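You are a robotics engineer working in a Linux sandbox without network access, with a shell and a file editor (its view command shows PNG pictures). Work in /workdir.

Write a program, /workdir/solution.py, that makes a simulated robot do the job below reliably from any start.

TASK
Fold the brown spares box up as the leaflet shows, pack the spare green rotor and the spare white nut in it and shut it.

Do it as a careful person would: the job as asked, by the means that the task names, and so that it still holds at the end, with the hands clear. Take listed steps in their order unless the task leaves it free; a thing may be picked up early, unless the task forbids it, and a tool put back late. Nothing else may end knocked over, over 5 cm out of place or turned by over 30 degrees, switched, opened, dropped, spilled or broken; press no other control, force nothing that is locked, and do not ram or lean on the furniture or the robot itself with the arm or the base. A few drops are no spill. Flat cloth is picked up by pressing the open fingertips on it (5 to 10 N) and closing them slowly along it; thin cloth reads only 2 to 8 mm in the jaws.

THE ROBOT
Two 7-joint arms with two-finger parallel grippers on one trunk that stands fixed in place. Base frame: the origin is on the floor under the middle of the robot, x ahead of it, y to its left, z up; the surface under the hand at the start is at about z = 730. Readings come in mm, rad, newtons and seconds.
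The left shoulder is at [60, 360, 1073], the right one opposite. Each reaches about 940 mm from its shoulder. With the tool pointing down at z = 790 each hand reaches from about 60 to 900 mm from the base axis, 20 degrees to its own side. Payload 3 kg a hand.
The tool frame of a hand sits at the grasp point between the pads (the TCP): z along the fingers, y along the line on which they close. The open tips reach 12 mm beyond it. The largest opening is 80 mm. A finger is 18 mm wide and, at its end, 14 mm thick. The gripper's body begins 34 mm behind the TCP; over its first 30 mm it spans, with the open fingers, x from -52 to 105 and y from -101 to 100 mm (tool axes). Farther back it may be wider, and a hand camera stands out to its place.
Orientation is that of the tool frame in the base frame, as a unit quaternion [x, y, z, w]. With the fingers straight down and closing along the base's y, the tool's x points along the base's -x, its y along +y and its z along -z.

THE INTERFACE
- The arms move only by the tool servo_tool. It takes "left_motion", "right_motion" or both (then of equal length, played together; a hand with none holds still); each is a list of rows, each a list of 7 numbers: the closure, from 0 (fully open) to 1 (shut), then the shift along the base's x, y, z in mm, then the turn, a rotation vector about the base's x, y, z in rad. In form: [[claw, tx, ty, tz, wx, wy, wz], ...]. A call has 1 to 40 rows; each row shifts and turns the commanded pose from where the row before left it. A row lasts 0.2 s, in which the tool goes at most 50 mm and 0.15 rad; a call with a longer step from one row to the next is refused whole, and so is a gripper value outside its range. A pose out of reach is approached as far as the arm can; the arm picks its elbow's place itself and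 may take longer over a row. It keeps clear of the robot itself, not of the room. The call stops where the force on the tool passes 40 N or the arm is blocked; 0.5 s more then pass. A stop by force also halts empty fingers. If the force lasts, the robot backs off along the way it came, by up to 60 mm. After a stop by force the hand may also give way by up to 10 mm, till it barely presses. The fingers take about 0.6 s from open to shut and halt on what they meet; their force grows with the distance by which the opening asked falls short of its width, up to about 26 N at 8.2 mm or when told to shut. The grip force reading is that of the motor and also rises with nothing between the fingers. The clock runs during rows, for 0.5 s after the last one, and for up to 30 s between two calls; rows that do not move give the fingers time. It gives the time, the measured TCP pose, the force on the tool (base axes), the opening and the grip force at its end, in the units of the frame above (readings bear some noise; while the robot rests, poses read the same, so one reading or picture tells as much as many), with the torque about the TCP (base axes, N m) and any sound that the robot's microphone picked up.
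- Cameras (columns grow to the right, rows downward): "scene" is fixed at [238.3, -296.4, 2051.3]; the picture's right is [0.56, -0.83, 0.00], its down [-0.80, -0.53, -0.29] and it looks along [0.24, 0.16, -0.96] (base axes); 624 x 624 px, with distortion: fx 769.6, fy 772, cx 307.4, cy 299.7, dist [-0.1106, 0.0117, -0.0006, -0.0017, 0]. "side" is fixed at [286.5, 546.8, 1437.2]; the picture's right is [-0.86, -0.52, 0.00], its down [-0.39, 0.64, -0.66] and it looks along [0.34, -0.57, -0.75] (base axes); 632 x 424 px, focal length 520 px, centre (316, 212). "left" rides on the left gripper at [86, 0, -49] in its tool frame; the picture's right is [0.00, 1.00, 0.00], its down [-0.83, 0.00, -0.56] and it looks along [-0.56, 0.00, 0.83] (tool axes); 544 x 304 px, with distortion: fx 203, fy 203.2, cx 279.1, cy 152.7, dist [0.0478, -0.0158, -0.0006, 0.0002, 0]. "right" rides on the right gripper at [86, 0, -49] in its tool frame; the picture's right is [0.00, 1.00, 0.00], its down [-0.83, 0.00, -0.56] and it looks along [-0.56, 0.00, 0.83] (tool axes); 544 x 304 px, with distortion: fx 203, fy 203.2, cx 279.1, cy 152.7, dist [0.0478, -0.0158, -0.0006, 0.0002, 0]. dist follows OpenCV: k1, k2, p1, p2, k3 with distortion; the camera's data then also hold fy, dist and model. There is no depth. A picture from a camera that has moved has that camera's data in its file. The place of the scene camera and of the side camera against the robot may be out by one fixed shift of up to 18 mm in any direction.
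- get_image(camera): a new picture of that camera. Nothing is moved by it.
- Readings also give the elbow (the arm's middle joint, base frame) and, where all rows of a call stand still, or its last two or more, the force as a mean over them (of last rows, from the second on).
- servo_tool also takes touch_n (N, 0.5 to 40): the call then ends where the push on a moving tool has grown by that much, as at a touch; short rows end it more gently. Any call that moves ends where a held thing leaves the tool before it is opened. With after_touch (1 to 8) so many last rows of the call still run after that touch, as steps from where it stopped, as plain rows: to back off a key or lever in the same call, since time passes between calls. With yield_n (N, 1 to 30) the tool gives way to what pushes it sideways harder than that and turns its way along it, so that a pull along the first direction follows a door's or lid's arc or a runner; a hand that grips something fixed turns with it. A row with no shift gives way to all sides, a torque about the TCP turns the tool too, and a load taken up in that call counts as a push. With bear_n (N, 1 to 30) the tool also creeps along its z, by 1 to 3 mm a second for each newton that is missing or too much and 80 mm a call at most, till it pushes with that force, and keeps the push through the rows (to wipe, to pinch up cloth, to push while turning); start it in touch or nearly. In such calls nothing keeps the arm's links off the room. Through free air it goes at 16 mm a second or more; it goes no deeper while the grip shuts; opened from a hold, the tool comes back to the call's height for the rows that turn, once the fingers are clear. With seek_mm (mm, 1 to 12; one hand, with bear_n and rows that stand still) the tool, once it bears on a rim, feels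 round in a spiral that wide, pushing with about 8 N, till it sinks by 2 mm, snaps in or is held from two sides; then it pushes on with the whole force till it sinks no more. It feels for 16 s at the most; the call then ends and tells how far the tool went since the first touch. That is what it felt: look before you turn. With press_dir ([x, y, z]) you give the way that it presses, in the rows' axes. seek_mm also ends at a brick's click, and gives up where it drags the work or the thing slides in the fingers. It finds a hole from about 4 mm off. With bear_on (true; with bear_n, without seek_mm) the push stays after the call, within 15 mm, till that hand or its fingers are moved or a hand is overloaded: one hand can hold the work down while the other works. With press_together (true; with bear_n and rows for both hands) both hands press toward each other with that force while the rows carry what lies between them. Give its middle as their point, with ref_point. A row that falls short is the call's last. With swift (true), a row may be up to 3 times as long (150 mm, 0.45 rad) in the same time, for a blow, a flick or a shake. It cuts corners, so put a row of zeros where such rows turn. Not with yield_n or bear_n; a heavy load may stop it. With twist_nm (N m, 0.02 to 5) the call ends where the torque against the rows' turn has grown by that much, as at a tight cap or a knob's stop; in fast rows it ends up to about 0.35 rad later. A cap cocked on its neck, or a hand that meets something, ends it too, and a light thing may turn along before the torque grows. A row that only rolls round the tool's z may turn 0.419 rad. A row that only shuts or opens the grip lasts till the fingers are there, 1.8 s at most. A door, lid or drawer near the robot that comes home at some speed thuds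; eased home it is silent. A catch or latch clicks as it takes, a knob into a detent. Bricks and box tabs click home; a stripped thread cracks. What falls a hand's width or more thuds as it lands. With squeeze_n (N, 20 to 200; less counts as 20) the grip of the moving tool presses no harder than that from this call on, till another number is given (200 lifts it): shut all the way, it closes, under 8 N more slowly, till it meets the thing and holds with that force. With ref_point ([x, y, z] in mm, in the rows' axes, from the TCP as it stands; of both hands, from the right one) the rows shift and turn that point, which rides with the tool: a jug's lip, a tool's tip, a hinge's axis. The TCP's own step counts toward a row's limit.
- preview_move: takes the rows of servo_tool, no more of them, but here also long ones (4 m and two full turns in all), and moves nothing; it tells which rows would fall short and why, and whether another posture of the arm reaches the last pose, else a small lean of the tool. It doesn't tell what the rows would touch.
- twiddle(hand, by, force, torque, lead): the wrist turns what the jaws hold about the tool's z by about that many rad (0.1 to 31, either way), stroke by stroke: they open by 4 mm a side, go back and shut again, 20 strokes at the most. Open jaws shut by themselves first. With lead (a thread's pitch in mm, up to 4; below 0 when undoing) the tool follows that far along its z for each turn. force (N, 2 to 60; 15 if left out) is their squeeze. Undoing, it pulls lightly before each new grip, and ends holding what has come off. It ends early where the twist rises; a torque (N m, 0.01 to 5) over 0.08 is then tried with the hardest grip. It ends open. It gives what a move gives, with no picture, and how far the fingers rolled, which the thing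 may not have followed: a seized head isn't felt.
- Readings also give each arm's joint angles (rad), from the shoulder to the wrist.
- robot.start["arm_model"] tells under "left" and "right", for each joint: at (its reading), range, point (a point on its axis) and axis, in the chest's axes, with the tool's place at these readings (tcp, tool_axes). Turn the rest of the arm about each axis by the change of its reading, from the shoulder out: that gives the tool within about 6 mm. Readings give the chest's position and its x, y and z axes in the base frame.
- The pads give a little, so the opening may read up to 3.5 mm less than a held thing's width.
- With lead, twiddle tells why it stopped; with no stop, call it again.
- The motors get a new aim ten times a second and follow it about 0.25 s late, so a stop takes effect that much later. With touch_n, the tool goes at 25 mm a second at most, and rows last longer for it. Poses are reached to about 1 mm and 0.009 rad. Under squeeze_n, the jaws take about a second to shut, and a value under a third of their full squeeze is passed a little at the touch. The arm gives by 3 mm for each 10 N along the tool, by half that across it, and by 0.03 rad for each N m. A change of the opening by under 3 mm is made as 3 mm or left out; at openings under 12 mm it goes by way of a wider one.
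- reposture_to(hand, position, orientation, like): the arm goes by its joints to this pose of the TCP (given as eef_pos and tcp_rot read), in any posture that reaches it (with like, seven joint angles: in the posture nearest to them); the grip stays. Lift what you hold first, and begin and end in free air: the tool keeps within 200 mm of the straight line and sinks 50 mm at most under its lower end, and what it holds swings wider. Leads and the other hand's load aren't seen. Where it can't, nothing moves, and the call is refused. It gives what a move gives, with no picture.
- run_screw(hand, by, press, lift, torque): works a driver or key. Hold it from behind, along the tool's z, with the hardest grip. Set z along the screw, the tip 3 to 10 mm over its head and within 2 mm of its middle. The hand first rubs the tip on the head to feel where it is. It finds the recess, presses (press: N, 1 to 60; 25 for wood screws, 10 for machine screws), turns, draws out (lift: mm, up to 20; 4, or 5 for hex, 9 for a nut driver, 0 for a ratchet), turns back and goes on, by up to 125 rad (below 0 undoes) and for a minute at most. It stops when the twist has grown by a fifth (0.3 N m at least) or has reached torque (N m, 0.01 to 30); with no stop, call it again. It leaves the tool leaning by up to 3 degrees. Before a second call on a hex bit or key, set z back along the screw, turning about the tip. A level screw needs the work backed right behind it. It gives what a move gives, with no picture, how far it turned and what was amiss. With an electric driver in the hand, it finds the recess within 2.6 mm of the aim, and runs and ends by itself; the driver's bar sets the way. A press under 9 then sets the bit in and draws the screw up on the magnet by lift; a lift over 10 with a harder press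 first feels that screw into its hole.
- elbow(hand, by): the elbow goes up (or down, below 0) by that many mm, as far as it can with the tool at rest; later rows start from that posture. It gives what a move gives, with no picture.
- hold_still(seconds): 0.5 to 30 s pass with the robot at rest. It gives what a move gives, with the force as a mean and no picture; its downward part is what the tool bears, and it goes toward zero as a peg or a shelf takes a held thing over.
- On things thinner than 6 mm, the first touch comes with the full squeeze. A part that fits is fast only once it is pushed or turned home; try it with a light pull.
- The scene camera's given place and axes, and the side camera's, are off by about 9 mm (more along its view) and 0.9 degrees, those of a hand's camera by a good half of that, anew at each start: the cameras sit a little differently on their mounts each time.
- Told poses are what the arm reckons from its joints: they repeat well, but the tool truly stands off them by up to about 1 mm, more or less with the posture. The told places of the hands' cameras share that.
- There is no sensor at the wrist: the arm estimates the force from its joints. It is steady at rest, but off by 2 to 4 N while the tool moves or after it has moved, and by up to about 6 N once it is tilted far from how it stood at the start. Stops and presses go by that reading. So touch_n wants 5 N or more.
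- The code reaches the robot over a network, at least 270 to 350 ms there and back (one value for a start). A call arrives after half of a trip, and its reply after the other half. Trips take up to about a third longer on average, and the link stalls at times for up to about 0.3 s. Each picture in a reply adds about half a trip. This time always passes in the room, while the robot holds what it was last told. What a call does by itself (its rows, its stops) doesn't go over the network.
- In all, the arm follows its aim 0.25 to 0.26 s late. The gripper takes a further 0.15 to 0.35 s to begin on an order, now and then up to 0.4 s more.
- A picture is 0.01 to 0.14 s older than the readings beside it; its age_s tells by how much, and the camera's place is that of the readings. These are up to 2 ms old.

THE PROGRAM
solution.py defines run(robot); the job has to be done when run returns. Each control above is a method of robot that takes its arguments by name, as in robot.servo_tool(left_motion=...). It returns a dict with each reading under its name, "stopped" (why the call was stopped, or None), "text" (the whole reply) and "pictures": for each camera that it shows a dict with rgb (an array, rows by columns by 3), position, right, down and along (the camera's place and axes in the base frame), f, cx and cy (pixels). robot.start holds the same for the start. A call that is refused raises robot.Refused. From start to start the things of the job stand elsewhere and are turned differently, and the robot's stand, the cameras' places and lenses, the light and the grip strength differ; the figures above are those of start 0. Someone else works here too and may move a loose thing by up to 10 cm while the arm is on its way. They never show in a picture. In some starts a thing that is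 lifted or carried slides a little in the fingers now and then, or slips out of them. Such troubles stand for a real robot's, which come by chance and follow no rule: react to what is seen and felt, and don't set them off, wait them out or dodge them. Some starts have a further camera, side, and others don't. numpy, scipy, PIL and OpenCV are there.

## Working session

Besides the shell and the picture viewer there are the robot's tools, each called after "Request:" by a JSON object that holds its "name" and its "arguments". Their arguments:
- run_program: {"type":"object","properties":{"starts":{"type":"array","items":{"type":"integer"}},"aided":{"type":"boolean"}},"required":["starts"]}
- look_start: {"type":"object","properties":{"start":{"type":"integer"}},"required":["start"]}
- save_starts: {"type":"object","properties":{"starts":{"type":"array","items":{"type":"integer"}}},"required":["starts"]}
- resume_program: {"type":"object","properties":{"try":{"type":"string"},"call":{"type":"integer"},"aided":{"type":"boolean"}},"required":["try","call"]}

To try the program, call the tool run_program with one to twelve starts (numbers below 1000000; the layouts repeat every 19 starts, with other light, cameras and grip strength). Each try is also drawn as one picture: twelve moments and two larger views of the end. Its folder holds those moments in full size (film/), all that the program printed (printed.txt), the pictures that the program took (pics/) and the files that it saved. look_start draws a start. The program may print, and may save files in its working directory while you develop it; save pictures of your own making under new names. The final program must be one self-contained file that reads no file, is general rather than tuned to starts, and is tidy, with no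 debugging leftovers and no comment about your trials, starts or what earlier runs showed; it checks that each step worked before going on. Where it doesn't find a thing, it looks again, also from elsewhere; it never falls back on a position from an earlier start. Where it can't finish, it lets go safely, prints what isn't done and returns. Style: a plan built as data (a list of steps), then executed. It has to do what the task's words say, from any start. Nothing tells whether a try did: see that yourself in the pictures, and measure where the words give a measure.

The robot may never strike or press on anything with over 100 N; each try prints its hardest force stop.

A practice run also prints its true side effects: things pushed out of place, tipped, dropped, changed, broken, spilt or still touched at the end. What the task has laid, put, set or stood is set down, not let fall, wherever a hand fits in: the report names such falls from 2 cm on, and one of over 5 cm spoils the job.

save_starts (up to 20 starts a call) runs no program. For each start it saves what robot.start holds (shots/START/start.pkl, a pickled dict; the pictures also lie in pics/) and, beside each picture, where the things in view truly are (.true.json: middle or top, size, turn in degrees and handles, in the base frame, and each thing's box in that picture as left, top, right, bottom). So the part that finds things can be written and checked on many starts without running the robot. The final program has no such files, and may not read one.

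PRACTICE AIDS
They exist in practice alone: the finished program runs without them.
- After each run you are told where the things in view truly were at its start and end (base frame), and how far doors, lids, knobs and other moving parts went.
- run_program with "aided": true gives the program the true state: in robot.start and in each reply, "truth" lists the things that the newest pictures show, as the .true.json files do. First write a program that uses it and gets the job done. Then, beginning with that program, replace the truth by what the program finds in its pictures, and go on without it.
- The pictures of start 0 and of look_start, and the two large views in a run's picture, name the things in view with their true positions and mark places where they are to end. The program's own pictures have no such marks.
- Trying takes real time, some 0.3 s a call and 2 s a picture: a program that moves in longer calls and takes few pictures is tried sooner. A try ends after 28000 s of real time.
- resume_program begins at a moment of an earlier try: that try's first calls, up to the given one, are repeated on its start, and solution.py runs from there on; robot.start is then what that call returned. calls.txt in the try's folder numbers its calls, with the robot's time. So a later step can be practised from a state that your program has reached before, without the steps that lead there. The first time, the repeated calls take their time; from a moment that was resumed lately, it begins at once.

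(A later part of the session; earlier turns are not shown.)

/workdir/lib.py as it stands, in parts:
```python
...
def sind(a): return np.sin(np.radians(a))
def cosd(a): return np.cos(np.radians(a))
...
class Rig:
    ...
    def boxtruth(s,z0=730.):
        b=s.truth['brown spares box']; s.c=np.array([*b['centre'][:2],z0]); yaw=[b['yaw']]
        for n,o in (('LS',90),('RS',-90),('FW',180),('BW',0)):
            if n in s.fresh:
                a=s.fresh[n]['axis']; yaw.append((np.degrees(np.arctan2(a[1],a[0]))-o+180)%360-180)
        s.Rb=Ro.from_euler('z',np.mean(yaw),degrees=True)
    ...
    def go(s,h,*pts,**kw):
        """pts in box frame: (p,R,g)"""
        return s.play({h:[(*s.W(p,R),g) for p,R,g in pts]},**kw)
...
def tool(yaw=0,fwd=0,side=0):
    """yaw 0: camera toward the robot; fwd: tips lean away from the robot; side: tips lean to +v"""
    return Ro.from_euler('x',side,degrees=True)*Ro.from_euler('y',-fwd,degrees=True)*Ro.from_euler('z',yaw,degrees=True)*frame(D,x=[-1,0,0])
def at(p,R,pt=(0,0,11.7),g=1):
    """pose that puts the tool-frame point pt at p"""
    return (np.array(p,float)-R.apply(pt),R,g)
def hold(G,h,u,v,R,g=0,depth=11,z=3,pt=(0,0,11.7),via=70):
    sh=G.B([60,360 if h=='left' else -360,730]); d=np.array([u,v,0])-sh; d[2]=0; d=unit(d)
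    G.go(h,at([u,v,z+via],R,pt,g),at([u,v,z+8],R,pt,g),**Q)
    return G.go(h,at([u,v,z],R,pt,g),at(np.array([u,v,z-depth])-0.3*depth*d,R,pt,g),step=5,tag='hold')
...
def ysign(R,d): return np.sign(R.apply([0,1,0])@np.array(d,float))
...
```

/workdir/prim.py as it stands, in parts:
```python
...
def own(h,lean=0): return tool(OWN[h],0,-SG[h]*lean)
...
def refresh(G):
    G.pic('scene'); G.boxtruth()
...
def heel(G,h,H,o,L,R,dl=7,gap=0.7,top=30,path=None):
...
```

```bash
cd /workdir; cat >> prim.py <<'E'

def chain(fw,wt,iw,d,off=1.5):
    """(v,z) of the point d along the inner wall, on its outer face"""
    p=np.array([-89,1.5]); t=0
    for a,L in ((fw,48),(wt,7),(iw,d)):
        t+=a; p=p+L*np.array([-cosd(t),sind(t)])
    return p+off*np.array([-sind(t),-cosd(t)])
E
cat > solution.py <<'E'
import sys; sys.path.insert(0,'/workdir')
from prim import *
def run(robot):
    G=Rig(robot); refresh(G)
    R=tool(180); h='right'; U=0
    G.go(h,at([0,-200,100],own(h)),at([U,-200,100],R),**Q)
    G.go('left',at([-17,116,100],tool()),**Q)
    hold(G,'left',-17,116,tool(),depth=12); G.boxtruth()
    edge,z=heel(G,h,(U,-89),(0,-1),102,R,path=[(-5.5,0),(-5.5,6),(-5.5,13),(-6.5,26),(-12,42),(-19,54)])
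    ys=ysign(R,[0,1,0]); W=44
    def P(v,z,w=W): return at([U,v,z],R,(0,ys*(w/2+14),11.7),1-w/80)
    def N(v,z,w): return at([U,v,z],R,(0,ys*w/2,11.7),1-w/80)
    def E(fw,wt,iw,low=5,pre=2):
        if fw+wt+iw<90: c=chain(fw,wt,iw,47)-[0,low]
        else: c=chain(fw,wt,iw,47-low)
        return P(*(c+pre*np.array([cosd(fw),-sind(fw)])))
    G.go(h,P(-200,3),P(-200,3),P(-200,3),P(-200,3),P(-187,2),P(-186,10),P(-184,20),step=6,tag='a0')
    G.go(h,E(15,12,10),E(21,19,14),E(28,32,14),step=10,tag='a')
    G.go(h,E(35,44,14),E(48,46,14),E(60,46,14),step=10,tag='b')
    G.go(h,E(72,46,14),E(82,46,14),step=10,tag='c')
    G.go(h,E(84,58,14),step=6,tag='d')
    G.go(h,E(84,70,14),step=6,tag='e')
    G.go(h,E(84,82,14),step=6,tag='f')
    G.go(h,N(-53,44,W),step=4,tag='g')
    G.go(h,N(-53,37,W),step=4,tag='h')
    G.go(h,N(-55,30,38),step=3,tag='i')
    G.go(h,N(-62,22,30),step=3,tag='j')
    G.go(h,N(-70,16,22),step=3,tag='k')
E
```

```text
(no output)
```

Request:
{"name": "resume_program", "arguments": {"try": "032_start0", "call": 79, "aided": true}}

```text
start 0: the program crashed; ended at 230 s after 17 calls; force stops 0; side effects: spares box is still touched; spares box inner is still touched; spares box lid is still touched; picture: runs/037_start0/film.png
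truly, at the start (base frame, mm): brown spares box middle [541.0, -29.0, 731.0], turned -7.0 degrees; spare green rotor middle [562.0, -396.0, 746.0], turned -139.0 degrees; brown spares box inside top [541.0, -27.0, 733.0], turned -7.0 degrees; spare white nut middle [550.0, -301.0, 743.0], turned -169.0 degrees; brown spares box right side middle [661.0, -43.0, 731.0], turned to 0.0 degrees (shut 90.0, open 0.0); brown spares box right back ear middle [674.0, 69.0, 731.0], turned to 0.0 degrees (shut 90.0, open 0.0); brown spares box back wall middle [554.0, 83.0, 731.0], turned to -0.0 degrees (shut 90.0, open 0.0); brown spares box right front ear middle [647.0, -157.0, 731.0], turned to -0.0 degrees (shut 90.0, open 0.0); brown spares box front wall middle [528.0, -142.0, 731.0], turned to -0.0 degrees (shut 90.0, open 0.0); brown spares box wall top middle [525.0, -169.0, 731.0], turned to -0.0 degrees (shut 90.0, open 0.0); brown spares box left side middle [421.0, -15.0, 731.0], turned to 0.0 degrees (shut 90.0, open 0.0); brown spares box right lid wing middle [677.0, 181.0, 731.0], turned to 0.0 degrees (shut 90.0, open 0.0); spares box leaflet middle [903.0, -4.0, 863.0], turned -87.0 degrees; brown spares box lid middle [567.0, 191.0, 731.0], turned to 0.0 degrees (shut 90.0, open 0.0); brown spares box inner wall middle [521.0, -196.0, 731.0], turned to 0.0 degrees (shut 90.0, open 0.0); brown spares box left back ear middle [435.0, 97.0, 731.0], turned to 0.0 degrees (shut 90.0, open 0.0)
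truly, at the end (base frame, mm): brown spares box middle [476.0, 21.0, 731.0], turned -2.0 degrees; spare green rotor middle [562.0, -396.0, 746.0], turned -139.0 degrees; brown spares box inside top [476.0, 22.0, 733.0], turned -2.0 degrees; spare white nut middle [550.0, -301.0, 743.0], turned -169.0 degrees; brown spares box back wall middle [479.0, 134.0, 731.0], turned to -0.0 degrees (shut 90.0, open 0.0); brown spares box inner wall middle [474.0, -51.0, 799.0], turned to 10.5 degrees (shut 90.0, open 0.0); brown spares box wall top middle [474.0, -72.0, 782.0], turned to 47.9 degrees (shut 90.0, open 0.0); brown spares box front wall middle [474.0, -71.0, 756.0], turned to 82.9 degrees (shut 90.0, open 0.0); brown spares box left back ear middle [401.0, 106.0, 762.0], turned to 95.5 degrees (shut 90.0, open 0.0); brown spares box left front ear middle [398.0, -61.0, 763.0], turned to 93.4 degrees (shut 90.0, open 0.0); brown spares box right front ear middle [550.0, -65.0, 763.0], turned to 94.1 degrees (shut 90.0, open 0.0); brown spares box right back ear middle [556.0, 101.0, 762.0], turned to 96.0 degrees (shut 90.0, open 0.0); brown spares box lid middle [482.0, 242.0, 731.0], turned to 0.0 degrees (shut 90.0, open 0.0); brown spares box left lid wing middle [371.0, 248.0, 732.0], turned to 0.1 degrees (shut 90.0, open 0.0); brown spares box left side middle [373.0, 23.0, 755.0], turned to 73.5 degrees (shut 90.0, open 0.0); brown spares box right side middle [580.0, 18.0, 755.0], turned to 72.4 degrees (shut 90.0, open 0.0)
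truly, parts that move: brown spares box right side turns from 90 (shut) to 0 (open) degrees: 0 at the start, 0 to 72.4 on the way, 72.4 at the end; brown spares box right back ear turns from 90 (shut) to 0 (open) degrees: 0 at the start, 0 to 96 on the way, 96 at the end; brown spares box back wall turns from 90 (shut) to 0 (open) degrees: -0 at the start, -0 to -0 on the way, -0 at the end; brown spares box right front ear turns from 90 (shut) to 0 (open) degrees: -0 at the start, -0 to 94.1 on the way, 94.1 at the end; brown spares box front wall turns from 90 (shut) to 0 (open) degrees: -0 at the start, -0 to 82.9 on the way, 82.9 at the end; brown spares box wall top turns from 90 (shut) to 0 (open) degrees: -0 at the start, -0.8 to 47.9 on the way, 47.9 at the end; brown spares box left side turns from 90 (shut) to 0 (open) degrees: 0 at the start, 0 to 73.5 on the way, 73.5 at the end; brown spares box right lid wing turns from 90 (shut) to 0 (open) degrees: 0 at the start, 0 to 0 on the way, 0 at the end
Traceback (most recent call last):
  File "solution.py", line 21, in run
    G.go(h,E(84,58,14),step=6,tag='d')
    ~~~~^^^^^^^^^^^^^^^^^^^^^^^^^^^^^^
  File "/workdir/lib.py", line 114, in go
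    return s.play({h:[(*s.W(p,R),g) for p,R,g in pts]},**kw)
           ~~~~~~^^^^^^^^^^^^^^^^^^^^^^^^^^^^^^^^^^^^^^^^^^^
  File "/workdir/lib.py", line 96, in play
    if gap<2: raise Stop(f'hands meet {gap:.0f} at {s.B(S[0][0])} {s.B(S[1][0])}')
              ^^^^^^^^^^^^^^^^^^^^^^^^^^^^^^^^^^^^^^^^^^^^^^^^^^^^^^^^^^^^^^^^^^^^
lib.Stop: hands meet 1 at [-20.2 117.6   2.7] [  0.  -86.5  81.7]
```

```bash
cd /workdir; my/L
```

```text
/workdir/runs/037_start0
[206] hold  L -17,116,14 e 4,-2,12 F -3,-2,28 | LS=74 RS=72 LF=93 RF=90 LB=96 RB=96 box=0,0,1 y-2 
[214] press zc3.3 e-0.2  R 0,-202,13 e 0,-4,0 F -2,-11,-2 |  box=0,0,1 y-2 
  edge 99.3
[217] arc  R 0,-185,67 e 0,-1,0 F -1,-7,-3 | FW=22 WT=11 IW=10 box=0,0,1 y-2 
[219] off  R -1,-212,14 e -1,-1,0 F 0,-1,0 | FW=4 WT=-1 IW=-0 box=0,0,1 y-2 
[223] a0  R -1,-222,31 e -1,-2,-1 F 1,-5,-3 w43.1 f0 | FW=11 WT=2 IW=2 box=0,1,1 y-2 
[225] a  R -1,-185,81 e -1,-2,1 F -3,-6,0 w42.9 f0 | FW=31 WT=24 IW=14 box=0,1,1 y-2 
[228] b  R -1,-127,98 e -1,-1,1 F -1,-2,1 w43.5 f0 | FW=60 WT=48 IW=12 box=0,1,1 y-2 
[230] c  R -1,-96,93 e -1,-1,1 F -2,-1,0 w43.9 f0 | RF=94 FW=83 IW=10 box=0,1,1 y-2 
```

```bash
cd /workdir; sed -i "s/G.go('left',at(\[-17,116,100\],tool()),\*\*Q)/G.go('left',at([0,124,100],own('left')),**Q)/; s/hold(G,'left',-17,116,tool(),depth=12)/hold(G,'left',0,124,own('left'),g=1,depth=11)/" solution.py; grep -n left solution.py
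```

```text
7:    G.go('left',at([0,124,100],own('left')),**Q)
8:    hold(G,'left',0,124,own('left'),g=1,depth=11); G.boxtruth()
```

Request:
{"name": "resume_program", "arguments": {"try": "032_start0", "call": 79, "aided": true}}

```text
start 0: the program ran to its end; ended at 241 s after 25 calls; force stops 4, the hardest at 53 N; side effects: spares box roll is still touched; spares box inner is still touched; spares box back is still touched; picture: runs/038_start0/film.png
truly, at the start (base frame, mm): brown spares box middle [541.0, -29.0, 731.0], turned -7.0 degrees; spare green rotor middle [562.0, -396.0, 746.0], turned -139.0 degrees; brown spares box inside top [541.0, -27.0, 733.0], turned -7.0 degrees; spare white nut middle [550.0, -301.0, 743.0], turned -169.0 degrees; brown spares box right side middle [661.0, -43.0, 731.0], turned to 0.0 degrees (shut 90.0, open 0.0); brown spares box right back ear middle [674.0, 69.0, 731.0], turned to 0.0 degrees (shut 90.0, open 0.0); brown spares box back wall middle [554.0, 83.0, 731.0], turned to -0.0 degrees (shut 90.0, open 0.0); brown spares box right front ear middle [647.0, -157.0, 731.0], turned to -0.0 degrees (shut 90.0, open 0.0); brown spares box front wall middle [528.0, -142.0, 731.0], turned to -0.0 degrees (shut 90.0, open 0.0); brown spares box wall top middle [525.0, -169.0, 731.0], turned to -0.0 degrees (shut 90.0, open 0.0); brown spares box left side middle [421.0, -15.0, 731.0], turned to 0.0 degrees (shut 90.0, open 0.0); brown spares box right lid wing middle [677.0, 181.0, 731.0], turned to 0.0 degrees (shut 90.0, open 0.0); spares box leaflet middle [903.0, -4.0, 863.0], turned -87.0 degrees; brown spares box lid middle [567.0, 191.0, 731.0], turned to 0.0 degrees (shut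 90.0, open 0.0); brown spares box inner wall middle [521.0, -196.0, 731.0], turned to 0.0 degrees (shut 90.0, open 0.0); brown spares box left back ear middle [435.0, 97.0, 731.0], turned to 0.0 degrees (shut 90.0, open 0.0)
truly, at the end (base frame, mm): brown spares box middle [478.0, 22.0, 731.0], turned -2.0 degrees; spare green rotor middle [562.0, -396.0, 746.0], turned -139.0 degrees; brown spares box inside top [478.0, 24.0, 733.0], turned -2.0 degrees; spare white nut middle [550.0, -301.0, 743.0], turned -169.0 degrees; brown spares box back wall middle [481.0, 136.0, 731.0], turned to -0.0 degrees (shut 90.0, open 0.0); brown spares box inner wall middle [476.0, -37.0, 781.0], turned to 13.0 degrees (shut 90.0, open 0.0); brown spares box wall top middle [475.0, -64.0, 780.0], turned to 77.9 degrees (shut 90.0, open 0.0); brown spares box front wall middle [475.0, -67.0, 756.0], turned to 88.9 degrees (shut 90.0, open 0.0); brown spares box right front ear middle [546.0, -55.0, 757.0], turned to 111.1 degrees (shut 90.0, open 0.0); brown spares box left front ear middle [405.0, -51.0, 757.0], turned to 110.5 degrees (shut 90.0, open 0.0); brown spares box left back ear middle [409.0, 107.0, 757.0], turned to 95.4 degrees (shut 90.0, open 0.0); brown spares box right back ear middle [551.0, 103.0, 757.0], turned to 95.8 degrees (shut 90.0, open 0.0); brown spares box lid middle [484.0, 244.0, 731.0], turned to 0.0 degrees (shut 90.0, open 0.0); brown spares box right side middle [576.0, 20.0, 756.0], turned to 86.7 degrees (shut 90.0, open 0.0); brown spares box left side middle [380.0, 25.0, 756.0], turned to 86.7 degrees (shut 90.0, open 0.0); brown spares box left lid wing middle [373.0, 250.0, 732.0], turned to 0.1 degrees (shut 90.0, open 0.0)
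truly, parts that move: brown spares box right side turns from 90 (shut) to 0 (open) degrees: 0 at the start, 0 to 86.7 on the way, 86.7 at the end; brown spares box right back ear turns from 90 (shut) to 0 (open) degrees: 0 at the start, 0 to 96 on the way, 95.8 at the end; brown spares box back wall turns from 90 (shut) to 0 (open) degrees: -0 at the start, -0 to 0.5 on the way, -0 at the end; brown spares box right front ear turns from 90 (shut) to 0 (open) degrees: -0 at the start, -0 to 123.6 on the way, 111.1 at the end; brown spares box front wall turns from 90 (shut) to 0 (open) degrees: -0 at the start, -0 to 92.7 on the way, 88.9 at the end; brown spares box wall top turns from 90 (shut) to 0 (open) degrees: -0 at the start, -0 to 77.9 on the way, 77.9 at the end; brown spares box left side turns from 90 (shut) to 0 (open) degrees: 0 at the start, 0 to 86.7 on the way, 86.7 at the end; brown spares box right lid wing turns from 90 (shut) to 0 (open) degrees: 0 at the start, 0 to 0.1 on the way, 0.1 at the end
```

```bash
cd /workdir; my/L
```

```text
/workdir/runs/038_start0
[204] hold  L 0,124,14 e 3,-1,11 F -2,2,25 | RS=72 LF=93 RF=90 LB=96 RB=96 box=0,0,1 y-2 
[212] press zc3.4 e-0.0  R 0,-202,13 e 0,-4,0 F -1,-12,-1 |  box=0,0,1 y-2 
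  edge 99.4
[215] arc  R 0,-185,67 e 0,-2,0 F -2,-5,-3 | FW=20 WT=13 IW=12 box=0,0,2 y-2 t1 
[217] off  R -1,-211,14 e -1,0,0 F 0,0,-2 | FW=4 WT=0 IW=1 box=0,0,1 y-2 
[221] a0  R -1,-222,32 e -1,-2,0 F 3,-3,-3 w43.3 f0 | FW=11 WT=3 IW=2 box=0,0,2 y-2 
[223] a  R -1,-186,82 e -1,-2,2 F -2,-5,0 w43.1 f0 | FW=35 WT=19 IW=14 box=0,0,1 y-2 
[226] b  R -1,-127,98 e -1,-1,2 F -1,-2,0 w43.9 f0 | FW=63 WT=42 IW=12 box=0,0,1 y-2 
[228] c  R -1,-96,93 e -1,-1,2 F -2,-1,1 w44.1 f0 | LS=74 LF=95 RF=96 FW=85 WT=43 IW=11 box=0,0,1 y-2 
[229] d  R -1,-86,84 e -1,1,3 F 0,1,4 w44.3 f0 | LS=75 RS=74 LF=106 RF=107 FW=90 WT=51 IW=12 box=0,0,1 y-2 
[230] e  R -1,-81,76 e -1,1,4 F -3,1,5 w44.5 f1 | LS=78 RS=77 LF=113 RF=115 WT=60 IW=13 box=0,0,1 y-2 
[231] f  R -1,-78,67 e -1,3,5 F -1,4,8 w44.8 f2 | LS=84 RS=83 LF=120 RF=122 FW=92 WT=69 box=0,0,1 y-2 
[233] g  R -1,-76,66 e -1,-1,10 F -7,-11,22 w42.4 f0 | LF=121 RF=124 IW=15 box=0,0,1 y-2 
[234] h  R 0,-76,66 e 0,-1,18 F -2,-3,1 w43.7 f0 stopped in row 2 (right hand): the force on the tool passed its limit at 46 N (the readings are from after the | RF=122 WT=68 box=1,1,1 y-2 
[236] i  R 1,-72,67 e 1,2,25 F -3,-2,6 w37.4 f0 stopped in row 7 (right hand): the force on the tool passed its limit at 46 N (the readings are from after the | LF=119 RF=120 WT=67 IW=16 box=1,2,1 y-2 
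[239] j  R 1,-69,64 e 1,8,31 F -1,1,1 w29.8 f1 stopped in row 8 (right hand): the force on the tool passed its limit at 50 N (the readings are from after the | LS=86 RS=86 LF=117 RF=117 WT=75 IW=14 box=1,2,1 y-2 
[241] k  R 2,-70,65 e 2,11,37 F -2,0,3 w22.0 f0 stopped in row 8 (right hand): the force on the tool passed its limit at 53 N (the readings are from after the | LF=111 RF=111 FW=89 WT=78 box=2,2,1 y-2 
```

```bash
cd /workdir; cat > solution.py <<'E'
import sys; sys.path.insert(0,'/workdir')
from prim import *
def run(robot):
    G=Rig(robot); refresh(G)
    R=tool(180); h='right'; U=0
    G.go(h,at([0,-200,100],own(h)),at([U,-200,100],R),**Q)
    RL=own('left')
    def H(v,z): return at([0,v,z-46],RL)
    G.go('left',H(81,140),H(81,70),**Q)
    for v,z in ((81,63),(81,60),(82,58),(92,56),(102,53),(110,50),(116,47),(122,45),(126,44),(126,38)): G.go('left',H(v,z),step=4,tag=f'{v},{z}')
E
```

```text
(no output)
```

Request:
{"name": "resume_program", "arguments": {"try": "032_start0", "call": 79, "aided": true}}

```text
start 0: the program ran to its end; ended at 213 s after 13 calls; force stops 0; side effects: spares box back is still touched; picture: runs/039_start0/film.png
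truly, at the start (base frame, mm): brown spares box middle [541.0, -29.0, 731.0], turned -7.0 degrees; spare green rotor middle [562.0, -396.0, 746.0], turned -139.0 degrees; brown spares box inside top [541.0, -27.0, 733.0], turned -7.0 degrees; spare white nut middle [550.0, -301.0, 743.0], turned -169.0 degrees; brown spares box right side middle [661.0, -43.0, 731.0], turned to 0.0 degrees (shut 90.0, open 0.0); brown spares box right back ear middle [674.0, 69.0, 731.0], turned to 0.0 degrees (shut 90.0, open 0.0); brown spares box back wall middle [554.0, 83.0, 731.0], turned to -0.0 degrees (shut 90.0, open 0.0); brown spares box right front ear middle [647.0, -157.0, 731.0], turned to -0.0 degrees (shut 90.0, open 0.0); brown spares box front wall middle [528.0, -142.0, 731.0], turned to -0.0 degrees (shut 90.0, open 0.0); brown spares box wall top middle [525.0, -169.0, 731.0], turned to -0.0 degrees (shut 90.0, open 0.0); brown spares box left side middle [421.0, -15.0, 731.0], turned to 0.0 degrees (shut 90.0, open 0.0); brown spares box right lid wing middle [677.0, 181.0, 731.0], turned to 0.0 degrees (shut 90.0, open 0.0); spares box leaflet middle [903.0, -4.0, 863.0], turned -87.0 degrees; brown spares box lid middle [567.0, 191.0, 731.0], turned to 0.0 degrees (shut 90.0, open 0.0); brown spares box inner wall middle [521.0, -196.0, 731.0], turned to 0.0 degrees (shut 90.0, open 0.0); brown spares box left back ear middle [435.0, 97.0, 731.0], turned to 0.0 degrees (shut 90.0, open 0.0)
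truly, at the end (base frame, mm): brown spares box middle [477.0, 29.0, 731.0], turned -2.0 degrees; spare green rotor middle [562.0, -396.0, 746.0], turned -139.0 degrees; brown spares box inside top [477.0, 31.0, 733.0], turned -2.0 degrees; spare white nut middle [550.0, -301.0, 743.0], turned -169.0 degrees; brown spares box back wall middle [480.0, 143.0, 731.0], turned to -0.0 degrees (shut 90.0, open 0.0); brown spares box right back ear middle [557.0, 110.0, 762.0], turned to 96.0 degrees (shut 90.0, open 0.0); brown spares box left back ear middle [402.0, 116.0, 762.0], turned to 93.3 degrees (shut 90.0, open 0.0); brown spares box lid middle [484.0, 251.0, 731.0], turned to 0.0 degrees (shut 90.0, open 0.0); brown spares box inner wall middle [472.0, -138.0, 732.0], turned to 0.0 degrees (shut 90.0, open 0.0); brown spares box wall top middle [472.0, -111.0, 732.0], turned to -0.0 degrees (shut 90.0, open 0.0); brown spares box front wall middle [473.0, -84.0, 732.0], turned to 0.0 degrees (shut 90.0, open 0.0); brown spares box right side middle [581.0, 26.0, 755.0], turned to 72.4 degrees (shut 90.0, open 0.0); brown spares box left side middle [374.0, 33.0, 755.0], turned to 74.1 degrees (shut 90.0, open 0.0); brown spares box right lid wing middle [594.0, 250.0, 732.0], turned to 0.1 degrees (shut 90.0, open 0.0); brown spares box left lid wing middle [373.0, 257.0, 732.0], turned to 0.1 degrees (shut 90.0, open 0.0); brown spares box right front ear middle [550.0, -59.0, 763.0], turned to 89.8 degrees (shut 90.0, open 0.0)
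truly, parts that move: brown spares box right side turns from 90 (shut) to 0 (open) degrees: 0 at the start, 0 to 72.4 on the way, 72.4 at the end; brown spares box right back ear turns from 90 (shut) to 0 (open) degrees: 0 at the start, 0 to 96 on the way, 96 at the end; brown spares box back wall turns from 90 (shut) to 0 (open) degrees: -0 at the start, -0 to -0 on the way, -0 at the end; brown spares box right front ear turns from 90 (shut) to 0 (open) degrees: -0 at the start, -0 to 89.8 on the way, 89.8 at the end; brown spares box front wall turns from 90 (shut) to 0 (open) degrees: -0 at the start, -0 to -0 on the way, 0 at the end; brown spares box wall top turns from 90 (shut) to 0 (open) degrees: -0 at the start, -0 to -0 on the way, -0 at the end; brown spares box left side turns from 90 (shut) to 0 (open) degrees: 0 at the start, 0 to 74.1 on the way, 74.1 at the end; brown spares box right lid wing turns from 90 (shut) to 0 (open) degrees: 0 at the start, 0 to 0.1 on the way, 0.1 at the end
```

```bash
cd /workdir; my/L
```

```text
/workdir/runs/039_start0
[202] 81,63  L 0,81,30 e 0,0,1 F -1,-1,2 | LS=74 RS=72 LF=93 RF=90 LB=96 RB=96 box=0,0,2 y-2  L:body-RB-0 L:body-LB0
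[203] 81,60  L 0,81,26 e 0,0,0 F -1,-1,1 |  box=0,0,2 y-2  L:body-RB-4 L:body-LB-3
[204] 82,58  L -1,82,24 e -1,0,0 F 0,-1,0 |  box=0,0,2 y-2  L:body-RB-6 L:body-LB-5
[206] 92,56  L 0,92,22 e 0,0,0 F 0,-1,0 |  box=0,0,2 y-2  L:body-RB-8 L:body-LB-7
[207] 102,53  L 0,101,19 e 0,-1,1 F -1,-2,0 | LB=93 box=0,0,2 y-2  L:body-RB-4 L:body-LB-6
[208] 110,50  L 0,110,16 e 0,0,0 F -1,0,0 |  box=0,0,2 y-2  L:body-LB1
[210] 116,47  L 0,115,15 e 0,-1,2 F -2,-4,4 |  box=0,2,1 y-2  L:body-RB1 L:body-LB2
[211] 122,45  L 0,120,15 e 0,-2,4 F -1,-6,7 |  box=0,6,1 y-2  L:body-RB2 L:body-LB2
[212] 126,44  L 1,124,15 e 1,-2,5 F -2,-6,10 |  box=1,9,1 y-2  L:body-LB2
[213] 126,38  L 1,124,14 e 1,-2,11 F -9,-5,26 |  box=1,9,1 y-2  L:body-LB1
```

```bash
cd /workdir; sed -n '1,/^def hand_boxes/p' kin.py; python3 -c "
import pickle,numpy as np
s=pickle.load(open('shots/0/start.pkl','rb'))
for h in ('left','right'):
    m=s['arm_model'][h]; print(h,[ (j['at'],j['range']) for j in m['joints']] if 'joints' in m else m)
"
```

```text
import numpy as np, pickle
from scipy.spatial.transform import Rotation as Ro
def rodr(a,t):
    K=np.array([[0,-a[2],a[1]],[a[2],0,-a[0]],[-a[1],a[0],0]])
    return np.eye(3)+np.sin(t)*K+(1-np.cos(t))*K@K
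class Arm:
    def __init__(s,start,h):
        m=start['arm_model'][h]; c=np.array(start['chest position'])
        s.q0=np.array(m['at']); s.lim=np.array(m['range']); s.P=np.array(m['point'])+c
        s.A=np.array(m['axis']); s.A/=np.linalg.norm(s.A,axis=1)[:,None]
        s.tcp=np.array(m['tcp'])+c; s.R0=Ro.from_matrix(np.array(m['tool_axes']).T).as_matrix()
    def fk(s,q):
        R=np.eye(3); t=np.zeros(3); P=[];A=[]
        for i in range(7):
            P.append(R@s.P[i]+t); A.append(R@s.A[i])
            Ri=rodr(s.A[i],q[i]-s.q0[i]); t=t+R@(s.P[i]-Ri@s.P[i]); R=R@Ri
        return R@s.tcp+t,R@s.R0,np.array(P),np.array(A)
    def jac(s,p,P,A): return np.r_[np.cross(A,p-P).T,A.T]
    def ik(s,p,R,q,n=60,qpref=None):
        q=np.array(q,float); W=np.r_[1,1,1,300,300,300.]
        for it in range(n):
            pc,Rc,P,A=s.fk(q)
            e=np.r_[p-pc,Ro.from_matrix(R@Rc.T).as_rotvec()]*W
            J=s.jac(pc,P,A)*W[:,None]
            mid=s.lim.mean(1); half=(s.lim[:,1]-s.lim[:,0])/2
            room=half-np.abs(q-mid)
            g=-np.sign(q-mid)*np.maximum(0,0.35-room)*0.6
            if qpref is not None: g=g+0.05*(qpref-q)*np.array([0,0,1,0,0,0,0])
            Ji=J.T@np.linalg.inv(J@J.T+25*np.eye(6))
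            dq=Ji@e+(np.eye(7)-Ji@J)@g
            m=np.abs(dq).max()
            if m>0.3: dq*=0.3/m
            q=np.clip(q+dq,s.lim[:,0],s.lim[:,1])
            if np.linalg.norm(e)<0.3 and m<3e-3: break
        return q,np.linalg.norm(e)

def hand_boxes(w=0.):
left {'at': [0.48956, 0.45344, 0.11397, 1.67604, -0.05847, 1.01735, 0.62169], 'range': [[-2.86234, 2.86234], [-1.72788, 1.72788], [-2.86234, 2.86234], [0.10472, 3.03687], [-2.86234, 2.86234], [-0.57596, 3.12414], [-3.64774, 2.07694]], 'point': [[60.0, 360.0, 0.0], [60.0, 360.0, 0.0], [182.2, 294.9, 284.1], [242.8, 252.0, 248.1], [545.9, 40.2, 115.7], [545.9, 40.2, 115.7], [617.2, -11.0, 8.5]], 'axis': [[0.0, 0.0, -1.0], [0.4702, 0.8826, 0.0], [-0.3867, 0.206, -0.8989], [0.5573, 0.8288, -0.0498], [-0.6901, 0.4957, 0.5273], [0.5833, 0.8122, -0.0001], [0.0016, -0.001, 1.0]], 'slides': [False, False, False, False, False, False, False], 'tcp': [617.0, -10.9, -91.5], 'tool_axes': [[-1.0, 0.0012, 0.0016], [0.0012, 1.0, 0.001], [-0.0016, 0.001, -1.0]]}
right {'at': [-0.28484, -0.42743, 0.00506, 2.56528, 0.00297, 1.00479, -0.28292], 'range': [[-2.86234, 2.86234], [-1.72788, 1.72788], [-2.86234, 2.86234], [0.10472, 3.03687], [-2.86234, 2.86234], [-0.57596, 3.12414], [-3.64774, 2.07694]], 'point': [[60.0, -360.0, 0.0], [60.0, -360.0, 0.0], [-65.7, -323.2, 287.6], [6.5, -343.9, 321.8], [360.2, -446.0, 185.1], [360.2, -446.0, 185.1], [444.7, -470.4, 78.0]], 'axis': [[0.0, 0.0, 1.0], [0.281, 0.9597, 0.0], [-0.3978, 0.1165, 0.9101], [0.2766, 0.961, -0.0021], [0.8103, -0.2344, -0.5371], [0.2781, 0.9605, 0.0005], [-0.0008, 0.0007, -1.0]], 'slides': [False, False, False, False, False, False, False], 'tcp': [444.6, -470.3, -22.0], 'tool_axes': [[-1.0, -0.0011, 0.0008], [-0.0011, 1.0, 0.0007], [-0.0008, 0.0007, -1.0]]}
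```

View /workdir/runs/036_start0/hold.png

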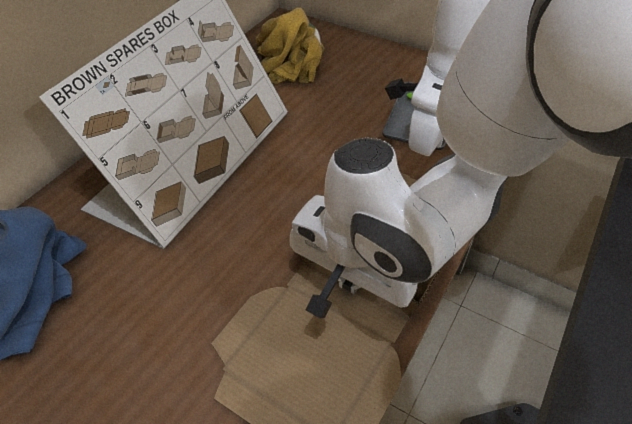

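```bash
cd /workdir; cat > solution.py <<'E'
import sys; sys.path.insert(0,'/workdir')
from prim import *
def run(robot):
    G=Rig(robot); refresh(G)
    R=tool(180); h='right'; U=0
    G.go(h,at([0,-200,100],own(h)),at([U,-200,100],R),**Q)
    G.go('left',at([0,124,100],own('left')),**Q)
    hold(G,'left',0,124,own('left'),g=1,depth=11); G.boxtruth()
    edge,z=heel(G,h,(U,-144),(0,-1),47,R,path=[(-5.5,0),(-5.5,5),(-6.5,11),(-9,18),(-13,25),(-17,29)])
    ys=ysign(R,[0,1,0]); W=40
    def P(v,z,w=W): return at([U,v,z],R,(0,ys*(w/2+14),11.7),1-w/80)
    def N(v,z,w): return at([U,v,z],R,(0,ys*w/2,11.7),1-w/80)
    def E(fw,wt,iw,low=6,pre=2):
        if fw+wt+iw<85: c=chain(fw,wt,iw,47)-[0,low]
        else: c=chain(fw,wt,iw,47-low)
        return P(*(c+pre*np.array([cosd(fw),-sind(fw)])))
    G.go(h,P(-200,3),P(-200,3),P(-200,3),P(-200,3),*[E(0,0,a,pre=5) for a in (12,20,30,40)],step=6,tag='a0')
    G.go(h,*[E(0,0,a,pre=3) for a in (50,60,70,80)],step=6,tag='a1')
    G.go(h,*[E(0,0,a,pre=1,low=7) for a in (90,98)],step=6,tag='a2')
    G.go(h,E(0,6,80),E(4,14,60),step=10,tag='a3')
    G.go(h,E(20,14,60),E(35,14,60),E(50,14,60),step=10,tag='b')
    G.go(h,E(62,14,60),E(72,14,60),step=10,tag='c')
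    G.go(h,E(81,14,60),step=6,tag='d')
    G.go(h,E(82,26,60),step=6,tag='e')
    G.go(h,E(82,38,60),step=6,tag='f')
    def M(fw,wt,iw,w=W,d=27): return N(*(chain(fw,wt,iw,d)-[0,2]),w)
    G.go(h,M(82,53,60),step=4,tag='g')
    G.go(h,M(82,68,60),step=4,tag='h')
    G.go(h,N(-63,30,34),step=3,tag='i')
    G.go(h,N(-68,22,26),step=3,tag='j')
    G.go(h,N(-73,16,18),step=3,tag='k')
E
```

```text
(no output)
```

Request:
{"name": "resume_program", "arguments": {"try": "032_start0", "call": 79, "aided": true}}

```text
start 0: the program ran to its end; ended at 242 s after 28 calls; force stops 0; side effects: spares box back is still touched; picture: runs/040_start0/film.png
truly, at the start (base frame, mm): brown spares box middle [541.0, -29.0, 731.0], turned -7.0 degrees; spare green rotor middle [562.0, -396.0, 746.0], turned -139.0 degrees; brown spares box inside top [541.0, -27.0, 733.0], turned -7.0 degrees; spare white nut middle [550.0, -301.0, 743.0], turned -169.0 degrees; brown spares box right side middle [661.0, -43.0, 731.0], turned to 0.0 degrees (shut 90.0, open 0.0); brown spares box right back ear middle [674.0, 69.0, 731.0], turned to 0.0 degrees (shut 90.0, open 0.0); brown spares box back wall middle [554.0, 83.0, 731.0], turned to -0.0 degrees (shut 90.0, open 0.0); brown spares box right front ear middle [647.0, -157.0, 731.0], turned to -0.0 degrees (shut 90.0, open 0.0); brown spares box front wall middle [528.0, -142.0, 731.0], turned to -0.0 degrees (shut 90.0, open 0.0); brown spares box wall top middle [525.0, -169.0, 731.0], turned to -0.0 degrees (shut 90.0, open 0.0); brown spares box left side middle [421.0, -15.0, 731.0], turned to 0.0 degrees (shut 90.0, open 0.0); brown spares box right lid wing middle [677.0, 181.0, 731.0],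 turned to 0.0 degrees (shut 90.0, open 0.0); spares box leaflet middle [903.0, -4.0, 863.0], turned -87.0 degrees; brown spares box lid middle [567.0, 191.0, 731.0], turned to 0.0 degrees (shut 90.0, open 0.0); brown spares box inner wall middle [521.0, -196.0, 731.0], turned to 0.0 degrees (shut 90.0, open 0.0); brown spares box left back ear middle [435.0, 97.0, 731.0], turned to 0.0 degrees (shut 90.0, open 0.0)
truly, at the end (base frame, mm): brown spares box middle [476.0, 20.0, 731.0], turned -2.0 degrees; spare green rotor middle [562.0, -396.0, 746.0], turned -139.0 degrees; brown spares box inside top [476.0, 22.0, 733.0], turned -2.0 degrees; spare white nut middle [550.0, -301.0, 743.0], turned -169.0 degrees; brown spares box back wall middle [479.0, 134.0, 731.0], turned to -0.0 degrees (shut 90.0, open 0.0); brown spares box front wall middle [472.0, -93.0, 732.0], turned to 1.6 degrees (shut 90.0, open 0.0); brown spares box wall top middle [472.0, -120.0, 733.0], turned to 6.8 degrees (shut 90.0, open 0.0); brown spares box inner wall middle [471.0, -136.0, 754.0], turned to 50.1 degrees (shut 90.0, open 0.0); brown spares box left front ear middle [398.0, -61.0, 763.0], turned to 93.4 degrees (shut 90.0, open 0.0); brown spares box right front ear middle [549.0, -68.0, 763.0], turned to 89.8 degrees (shut 90.0, open 0.0); brown spares box right back ear middle [556.0, 101.0, 762.0], turned to 95.7 degrees (shut 90.0, open 0.0); brown spares box left back ear middle [401.0, 106.0, 762.0], turned to 95.2 degrees (shut 90.0, open 0.0); brown spares box lid middle [482.0, 242.0, 732.0], turned to 0.1 degrees (shut 90.0, open 0.0); brown spares box left side middle [372.0, 23.0, 755.0], turned to 73.5 degrees (shut 90.0, open 0.0); brown spares box right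 side middle [579.0, 17.0, 755.0], turned to 72.4 degrees (shut 90.0, open 0.0); brown spares box right lid wing middle [593.0, 242.0, 732.0], turned to 0.1 degrees (shut 90.0, open 0.0)
truly, parts that move: brown spares box right side turns from 90 (shut) to 0 (open) degrees: 0 at the start, 0 to 72.4 on the way, 72.4 at the end; brown spares box right back ear turns from 90 (shut) to 0 (open) degrees: 0 at the start, 0 to 96 on the way, 95.7 at the end; brown spares box back wall turns from 90 (shut) to 0 (open) degrees: -0 at the start, -0 to 7.9 on the way, -0 at the end; brown spares box right front ear turns from 90 (shut) to 0 (open) degrees: -0 at the start, -0 to 89.8 on the way, 89.8 at the end; brown spares box front wall turns from 90 (shut) to 0 (open) degrees: -0 at the start, -0 to 16.6 on the way, 1.6 at the end; brown spares box wall top turns from 90 (shut) to 0 (open) degrees: -0 at the start, -0 to 21.9 on the way, 6.8 at the end; brown spares box left side turns from 90 (shut) to 0 (open) degrees: 0 at the start, 0 to 73.5 on the way, 73.5 at the end; brown spares box right lid wing turns from 90 (shut) to 0 (open) degrees: 0 at the start, 0 to 0.1 on the way, 0.1 at the end
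```

```bash
cd /workdir; my/L
```

```text
/workdir/runs/040_start0
[204] hold  L 0,124,14 e 3,-1,11 F -2,2,25 | RS=72 LF=93 RF=90 LB=96 RB=96 box=0,0,1 y-2 
[213] press zc3.4 e0.4  R 0,-202,13 e 0,-4,1 F 2,-10,-3 |  box=0,0,1 y-2 
  edge 44.4
[215] arc  R 0,-191,42 e 0,-6,1 F -1,-16,4 | WT=17 IW=20 box=0,1,1 y-2 
[217] off  R -1,-211,14 e -1,0,1 F 0,-1,-2 | WT=3 IW=6 box=0,1,1 y-2 
[221] a0  R 0,-213,37 e 0,-3,0 F 0,-12,-2 w38.2 f0 | FW=3 WT=14 IW=18 box=0,1,1 y-2 
[224] a1  R 0,-186,54 e 0,-2,1 F -1,-5,0 w39.1 f0 | FW=-0 WT=22 IW=57 box=0,1,1 y-2 
[225] a2  R 0,-174,54 e 0,-1,1 F 1,-4,1 w39.3 f0 | IW=74 box=0,1,1 y-2 
[226] a3  R 0,-187,58 e 0,0,0 F -2,1,-3 w39.7 f0 | FW=5 WT=16 IW=58 box=0,1,2 y-2 
[229] b  R 0,-135,90 e 0,-1,0 F -1,-3,-2 w39.3 f0 | FW=17 WT=20 IW=100 BW=8 box=0,1,14 y-2 t8 
[231] c  R 0,-104,88 e 0,0,0 F 2,0,-2 w40.1 f0 | FW=2 WT=7 IW=50 BW=-0 box=0,0,1 y-2 
[232] d  R 0,-92,84 e 0,1,0 F 0,1,-2 w40.1 f0 |  box=0,0,1 y-2 
[234] e  R 0,-87,76 e 0,0,0 F -1,0,-3 w40.1 f0 | LS=74 box=0,0,1 y-2 
[235] f  R -1,-84,67 e -1,1,0 F 0,-1,-2 w40.1 f0 |  box=0,0,1 y-2 
[236] g  R -1,-84,59 e -1,0,1 F 0,1,0 w40.1 f0 |  box=0,0,1 y-2 
[238] h  R 0,-85,50 e 0,0,0 F -1,1,-2 w40.1 f0 |  box=0,0,1 y-2 
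[239] i  R 0,-79,42 e 0,1,1 F -1,-1,-3 w34.0 f0 |  box=0,0,1 y-2 
[241] j  R 0,-80,34 e 0,1,0 F -2,0,-2 w26.0 f0 |  box=0,0,1 y-2 
[242] k  R -1,-81,28 e -1,1,0 F -3,1,-3 w18.1 f0 |  box=0,0,1 y-2 
```

```bash
cd /workdir; cat > solution.py <<'E'
import sys; sys.path.insert(0,'/workdir')
from prim import *
def run(robot):
    G=Rig(robot); refresh(G)
    R=tool(180); h='right'; U=20
    G.go(h,at([0,-200,100],own(h)),at([U,-200,100],R),**Q)
    G.go('left',at([-17,122,100],tool()),**Q)
    hold(G,'left',-17,122,tool(),depth=12); G.boxtruth()
    edge,z=heel(G,h,(U,-144),(0,-1),47,R,path=[(-5.5,0),(-5.5,5),(-6,11),(-8,18),(-11,26),(-16,33)])
    ys=ysign(R,[0,1,0]); W=40
    def P(v,z,w=W,lean=0): return at([U,v,z],tool(180,0,lean),(0,ys*(w/2+14),11.7),1-w/80)
    def N(v,z,w,lean=0): return at([U,v,z],tool(180,0,lean),(0,ys*w/2,11.7),1-w/80)
    def E(fw,wt,iw,low=6,pre=2,lean=0):
        if fw+wt+iw<85: c=chain(fw,wt,iw,47)-[0,low]
        else: c=chain(fw,wt,iw,47-low)
        return P(*(c+pre*np.array([cosd(fw),-sind(fw)])),lean=lean)
    G.go(h,P(-200,3),P(-200,3),P(-200,3),P(-200,3),*[E(0,0,a,pre=5) for a in (12,20,30,40)],step=6,tag='a0')
    G.go(h,*[E(0,0,a,pre=3) for a in (50,60,70,80)],step=6,tag='a1')
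    G.go(h,*[E(0,10,a,pre=1,low=7) for a in (80,90,100)],step=6,tag='a2')
    G.go(h,E(0,14,80),E(4,18,60),step=10,tag='a3')
    G.go(h,E(20,18,60),E(35,18,60),step=10,tag='b0')
    G.go(h,E(50,18,60,lean=5),step=10,tag='b')
    G.go(h,E(62,18,60,lean=10),E(72,18,60,lean=10),step=10,tag='c')
    G.go(h,E(80,18,60,lean=10),step=6,tag='d')
    G.go(h,E(82,28,60,lean=10),step=6,tag='e')
    def M(fw,wt,iw,w=W,d=27): return N(*(chain(fw,wt,iw,d)-[0,2]),w,10)
    G.go(h,M(82,38,60),step=6,tag='f')
    G.go(h,M(82,53,60),step=4,tag='g')
    G.go(h,M(82,68,60),step=4,tag='h')
    G.go(h,N(-63,30,34,5),step=3,tag='i')
    G.go(h,N(-68,22,26),step=3,tag='j')
    G.go(h,N(-73,16,18),step=3,tag='k')
E
```

```text
(no output)
```

Request:
{"name": "resume_program", "arguments": {"try": "032_start0", "call": 79, "aided": true}}

```text
start 0: the program crashed; ended at 242 s after 26 calls; force stops 0; side effects: spares box is still touched; spares box lid is still touched; picture: runs/041_start0/film.png
truly, at the start (base frame, mm): brown spares box middle [541.0, -29.0, 731.0], turned -7.0 degrees; spare green rotor middle [562.0, -396.0, 746.0], turned -139.0 degrees; brown spares box inside top [541.0, -27.0, 733.0], turned -7.0 degrees; spare white nut middle [550.0, -301.0, 743.0], turned -169.0 degrees; brown spares box right side middle [661.0, -43.0, 731.0], turned to 0.0 degrees (shut 90.0, open 0.0); brown spares box right back ear middle [674.0, 69.0, 731.0], turned to 0.0 degrees (shut 90.0, open 0.0); brown spares box back wall middle [554.0, 83.0, 731.0], turned to -0.0 degrees (shut 90.0, open 0.0); brown spares box right front ear middle [647.0, -157.0, 731.0], turned to -0.0 degrees (shut 90.0, open 0.0); brown spares box front wall middle [528.0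, -142.0, 731.0], turned to -0.0 degrees (shut 90.0, open 0.0); brown spares box wall top middle [525.0, -169.0, 731.0], turned to -0.0 degrees (shut 90.0, open 0.0); brown spares box left side middle [421.0, -15.0, 731.0], turned to 0.0 degrees (shut 90.0, open 0.0); brown spares box right lid wing middle [677.0, 181.0, 731.0], turned to 0.0 degrees (shut 90.0, open 0.0); spares box leaflet middle [903.0, -4.0, 863.0], turned -87.0 degrees; brown spares box lid middle [567.0, 191.0, 731.0], turned to 0.0 degrees (shut 90.0, open 0.0); brown spares box inner wall middle [521.0, -196.0, 731.0], turned to 0.0 degrees (shut 90.0, open 0.0); brown spares box left back ear middle [435.0, 97.0, 731.0], turned to 0.0 degrees (shut 90.0, open 0.0)
truly, at the end (base frame, mm): brown spares box middle [476.0, 21.0, 731.0], turned -1.0 degrees; spare green rotor middle [562.0, -396.0, 746.0], turned -139.0 degrees; brown spares box inside top [476.0, 23.0, 733.0], turned -1.0 degrees; spare white nut middle [550.0, -301.0, 743.0], turned -169.0 degrees; brown spares box back wall middle [479.0, 134.0, 731.0], turned to -0.0 degrees (shut 90.0, open 0.0); brown spares box front wall middle [473.0, -92.0, 736.0], turned to 10.3 degrees (shut 90.0, open 0.0); brown spares box right front ear middle [550.0, -67.0, 763.0], turned to 89.8 degrees (shut 90.0, open 0.0); brown spares box wall top middle [473.0, -118.0, 743.0], turned to 43.7 degrees (shut 90.0, open 0.0); brown spares box inner wall middle [472.0, -132.0, 766.0], turned to 4.6 degrees (shut 90.0, open 0.0); brown spares box left back ear middle [401.0, 106.0, 762.0], turned to 95.4 degrees (shut 90.0, open 0.0); brown spares box left front ear middle [399.0, -61.0, 763.0], turned to 93.4 degrees (shut 90.0, open 0.0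); brown spares box lid middle [481.0, 242.0, 731.0], turned to 0.0 degrees (shut 90.0, open 0.0); brown spares box right back ear middle [556.0, 102.0, 762.0], turned to 95.9 degrees (shut 90.0, open 0.0); brown spares box right side middle [580.0, 18.0, 755.0], turned to 72.4 degrees (shut 90.0, open 0.0); brown spares box left lid wing middle [371.0, 248.0, 732.0], turned to 0.1 degrees (shut 90.0, open 0.0); brown spares box left side middle [373.0, 23.0, 755.0], turned to 73.5 degrees (shut 90.0, open 0.0)
truly, parts that move: brown spares box right side turns from 90 (shut) to 0 (open) degrees: 0 at the start, 0 to 72.4 on the way, 72.4 at the end; brown spares box right back ear turns from 90 (shut) to 0 (open) degrees: 0 at the start, 0 to 96 on the way, 95.9 at the end; brown spares box back wall turns from 90 (shut) to 0 (open) degrees: -0 at the start, -0 to 3.9 on the way, -0 at the end; brown spares box right front ear turns from 90 (shut) to 0 (open) degrees: -0 at the start, -0 to 89.8 on the way, 89.8 at the end; brown spares box front wall turns from 90 (shut) to 0 (open) degrees: -0 at the start, -0 to 18.1 on the way, 10.3 at the end; brown spares box wall top turns from 90 (shut) to 0 (open) degrees: -0 at the start, -0 to 87 on the way, 43.7 at the end; brown spares box left side turns from 90 (shut) to 0 (open) degrees: 0 at the start, 0 to 73.5 on the way, 73.5 at the end; brown spares box right lid wing turns from 90 (shut) to 0 (open) degrees: 0 at the start, 0 to 0.1 on the way, 0.1 at the end
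Traceback (most recent call last):
  File "solution.py", line 31, in run
    G.go(h,N(-68,22,26),step=3,tag='j')
    ~~~~^^^^^^^^^^^^^^^^^^^^^^^^^^^^^^^
  File "/workdir/lib.py", line 114, in go
    return s.play({h:[(*s.W(p,R),g) for p,R,g in pts]},**kw)
           ~~~~~~^^^^^^^^^^^^^^^^^^^^^^^^^^^^^^^^^^^^^^^^^^^
  File "/workdir/lib.py", line 96, in play
    if gap<2: raise Stop(f'hands meet {gap:.0f} at {s.B(S[0][0])} {s.B(S[1][0])}')
              ^^^^^^^^^^^^^^^^^^^^^^^^^^^^^^^^^^^^^^^^^^^^^^^^^^^^^^^^^^^^^^^^^^^^
lib.Stop: hands meet 2 at [-20.2 123.6   2.7] [ 20. -81.  38.]
```

```bash
cd /workdir; my/L
```

```text
/workdir/runs/041_start0
[206] hold  L -17,122,14 e 4,-2,12 F -1,-1,29 | LS=74 LF=93 RF=90 LB=96 RB=96 box=0,0,1 y-2 
[214] press zc3.1 e-0.2  R 19,-202,13 e -1,-4,0 F -3,-11,-2 |  box=0,0,1 y-2 
  edge 43.9
[216] arc  R 20,-190,47 e 0,-4,1 F -2,-14,0 | FW=3 WT=20 IW=16 box=0,1,1 y-1 
[219] off  R 19,-211,15 e -1,0,1 F -2,1,-1 | FW=0 WT=5 IW=2 box=0,1,1 y-1 
[223] a0  R 20,-214,36 e 0,-4,0 F -1,-10,-1 w38.0 f0 | FW=2 WT=16 IW=12 box=0,1,1 y-1 
[225] a1  R 20,-185,55 e 0,-1,2 F 1,-4,1 w39.1 f0 | FW=0 WT=58 IW=17 box=0,1,1 y-1 
[227] a2  R 20,-164,54 e 0,0,2 F -1,-3,2 w39.5 f0 | WT=87 IW=15 box=0,1,1 y-1 
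[229] a3  R 19,-183,60 e -1,1,0 F 0,0,-4 w39.7 f0 | FW=6 WT=63 IW=9 box=0,1,2 y-1 
[230] b0  R 19,-151,84 e -1,0,0 F 0,-4,-4 w39.3 f0 | FW=18 WT=81 IW=11 BW=4 box=0,1,8 y-1 t4 
[232] b  R 20,-131,87 e 0,1,2 F -1,2,-3 w40.1 f0 | FW=10 WT=44 IW=5 BW=-0 box=0,1,1 y-1 
[234] c  R 19,-103,80 e -1,1,0 F 0,0,-5 w40.1 f0 | RS=72 box=0,1,1 y-1 
[235] d  R 19,-93,77 e -1,1,1 F -1,-1,-3 w40.1 f0 |  box=0,1,1 y-1 
[236] e  R 19,-88,68 e -1,1,1 F 0,0,-1 w40.1 f0 |  box=0,1,1 y-1 
[237] f  R 20,-87,63 e 0,0,1 F 0,0,-3 w40.1 f0 |  box=0,1,1 y-1 
[239] g  R 19,-86,55 e -1,0,1 F 0,0,-3 w40.1 f0 |  box=0,1,1 y-1 
[240] h  R 19,-87,47 e -1,0,1 F -1,1,-3 w40.1 f0 |  box=0,1,1 y-1 
[242] i  R 20,-81,41 e 0,0,1 F 1,0,-2 w34.0 f0 |  box=0,1,1 y-1 
```

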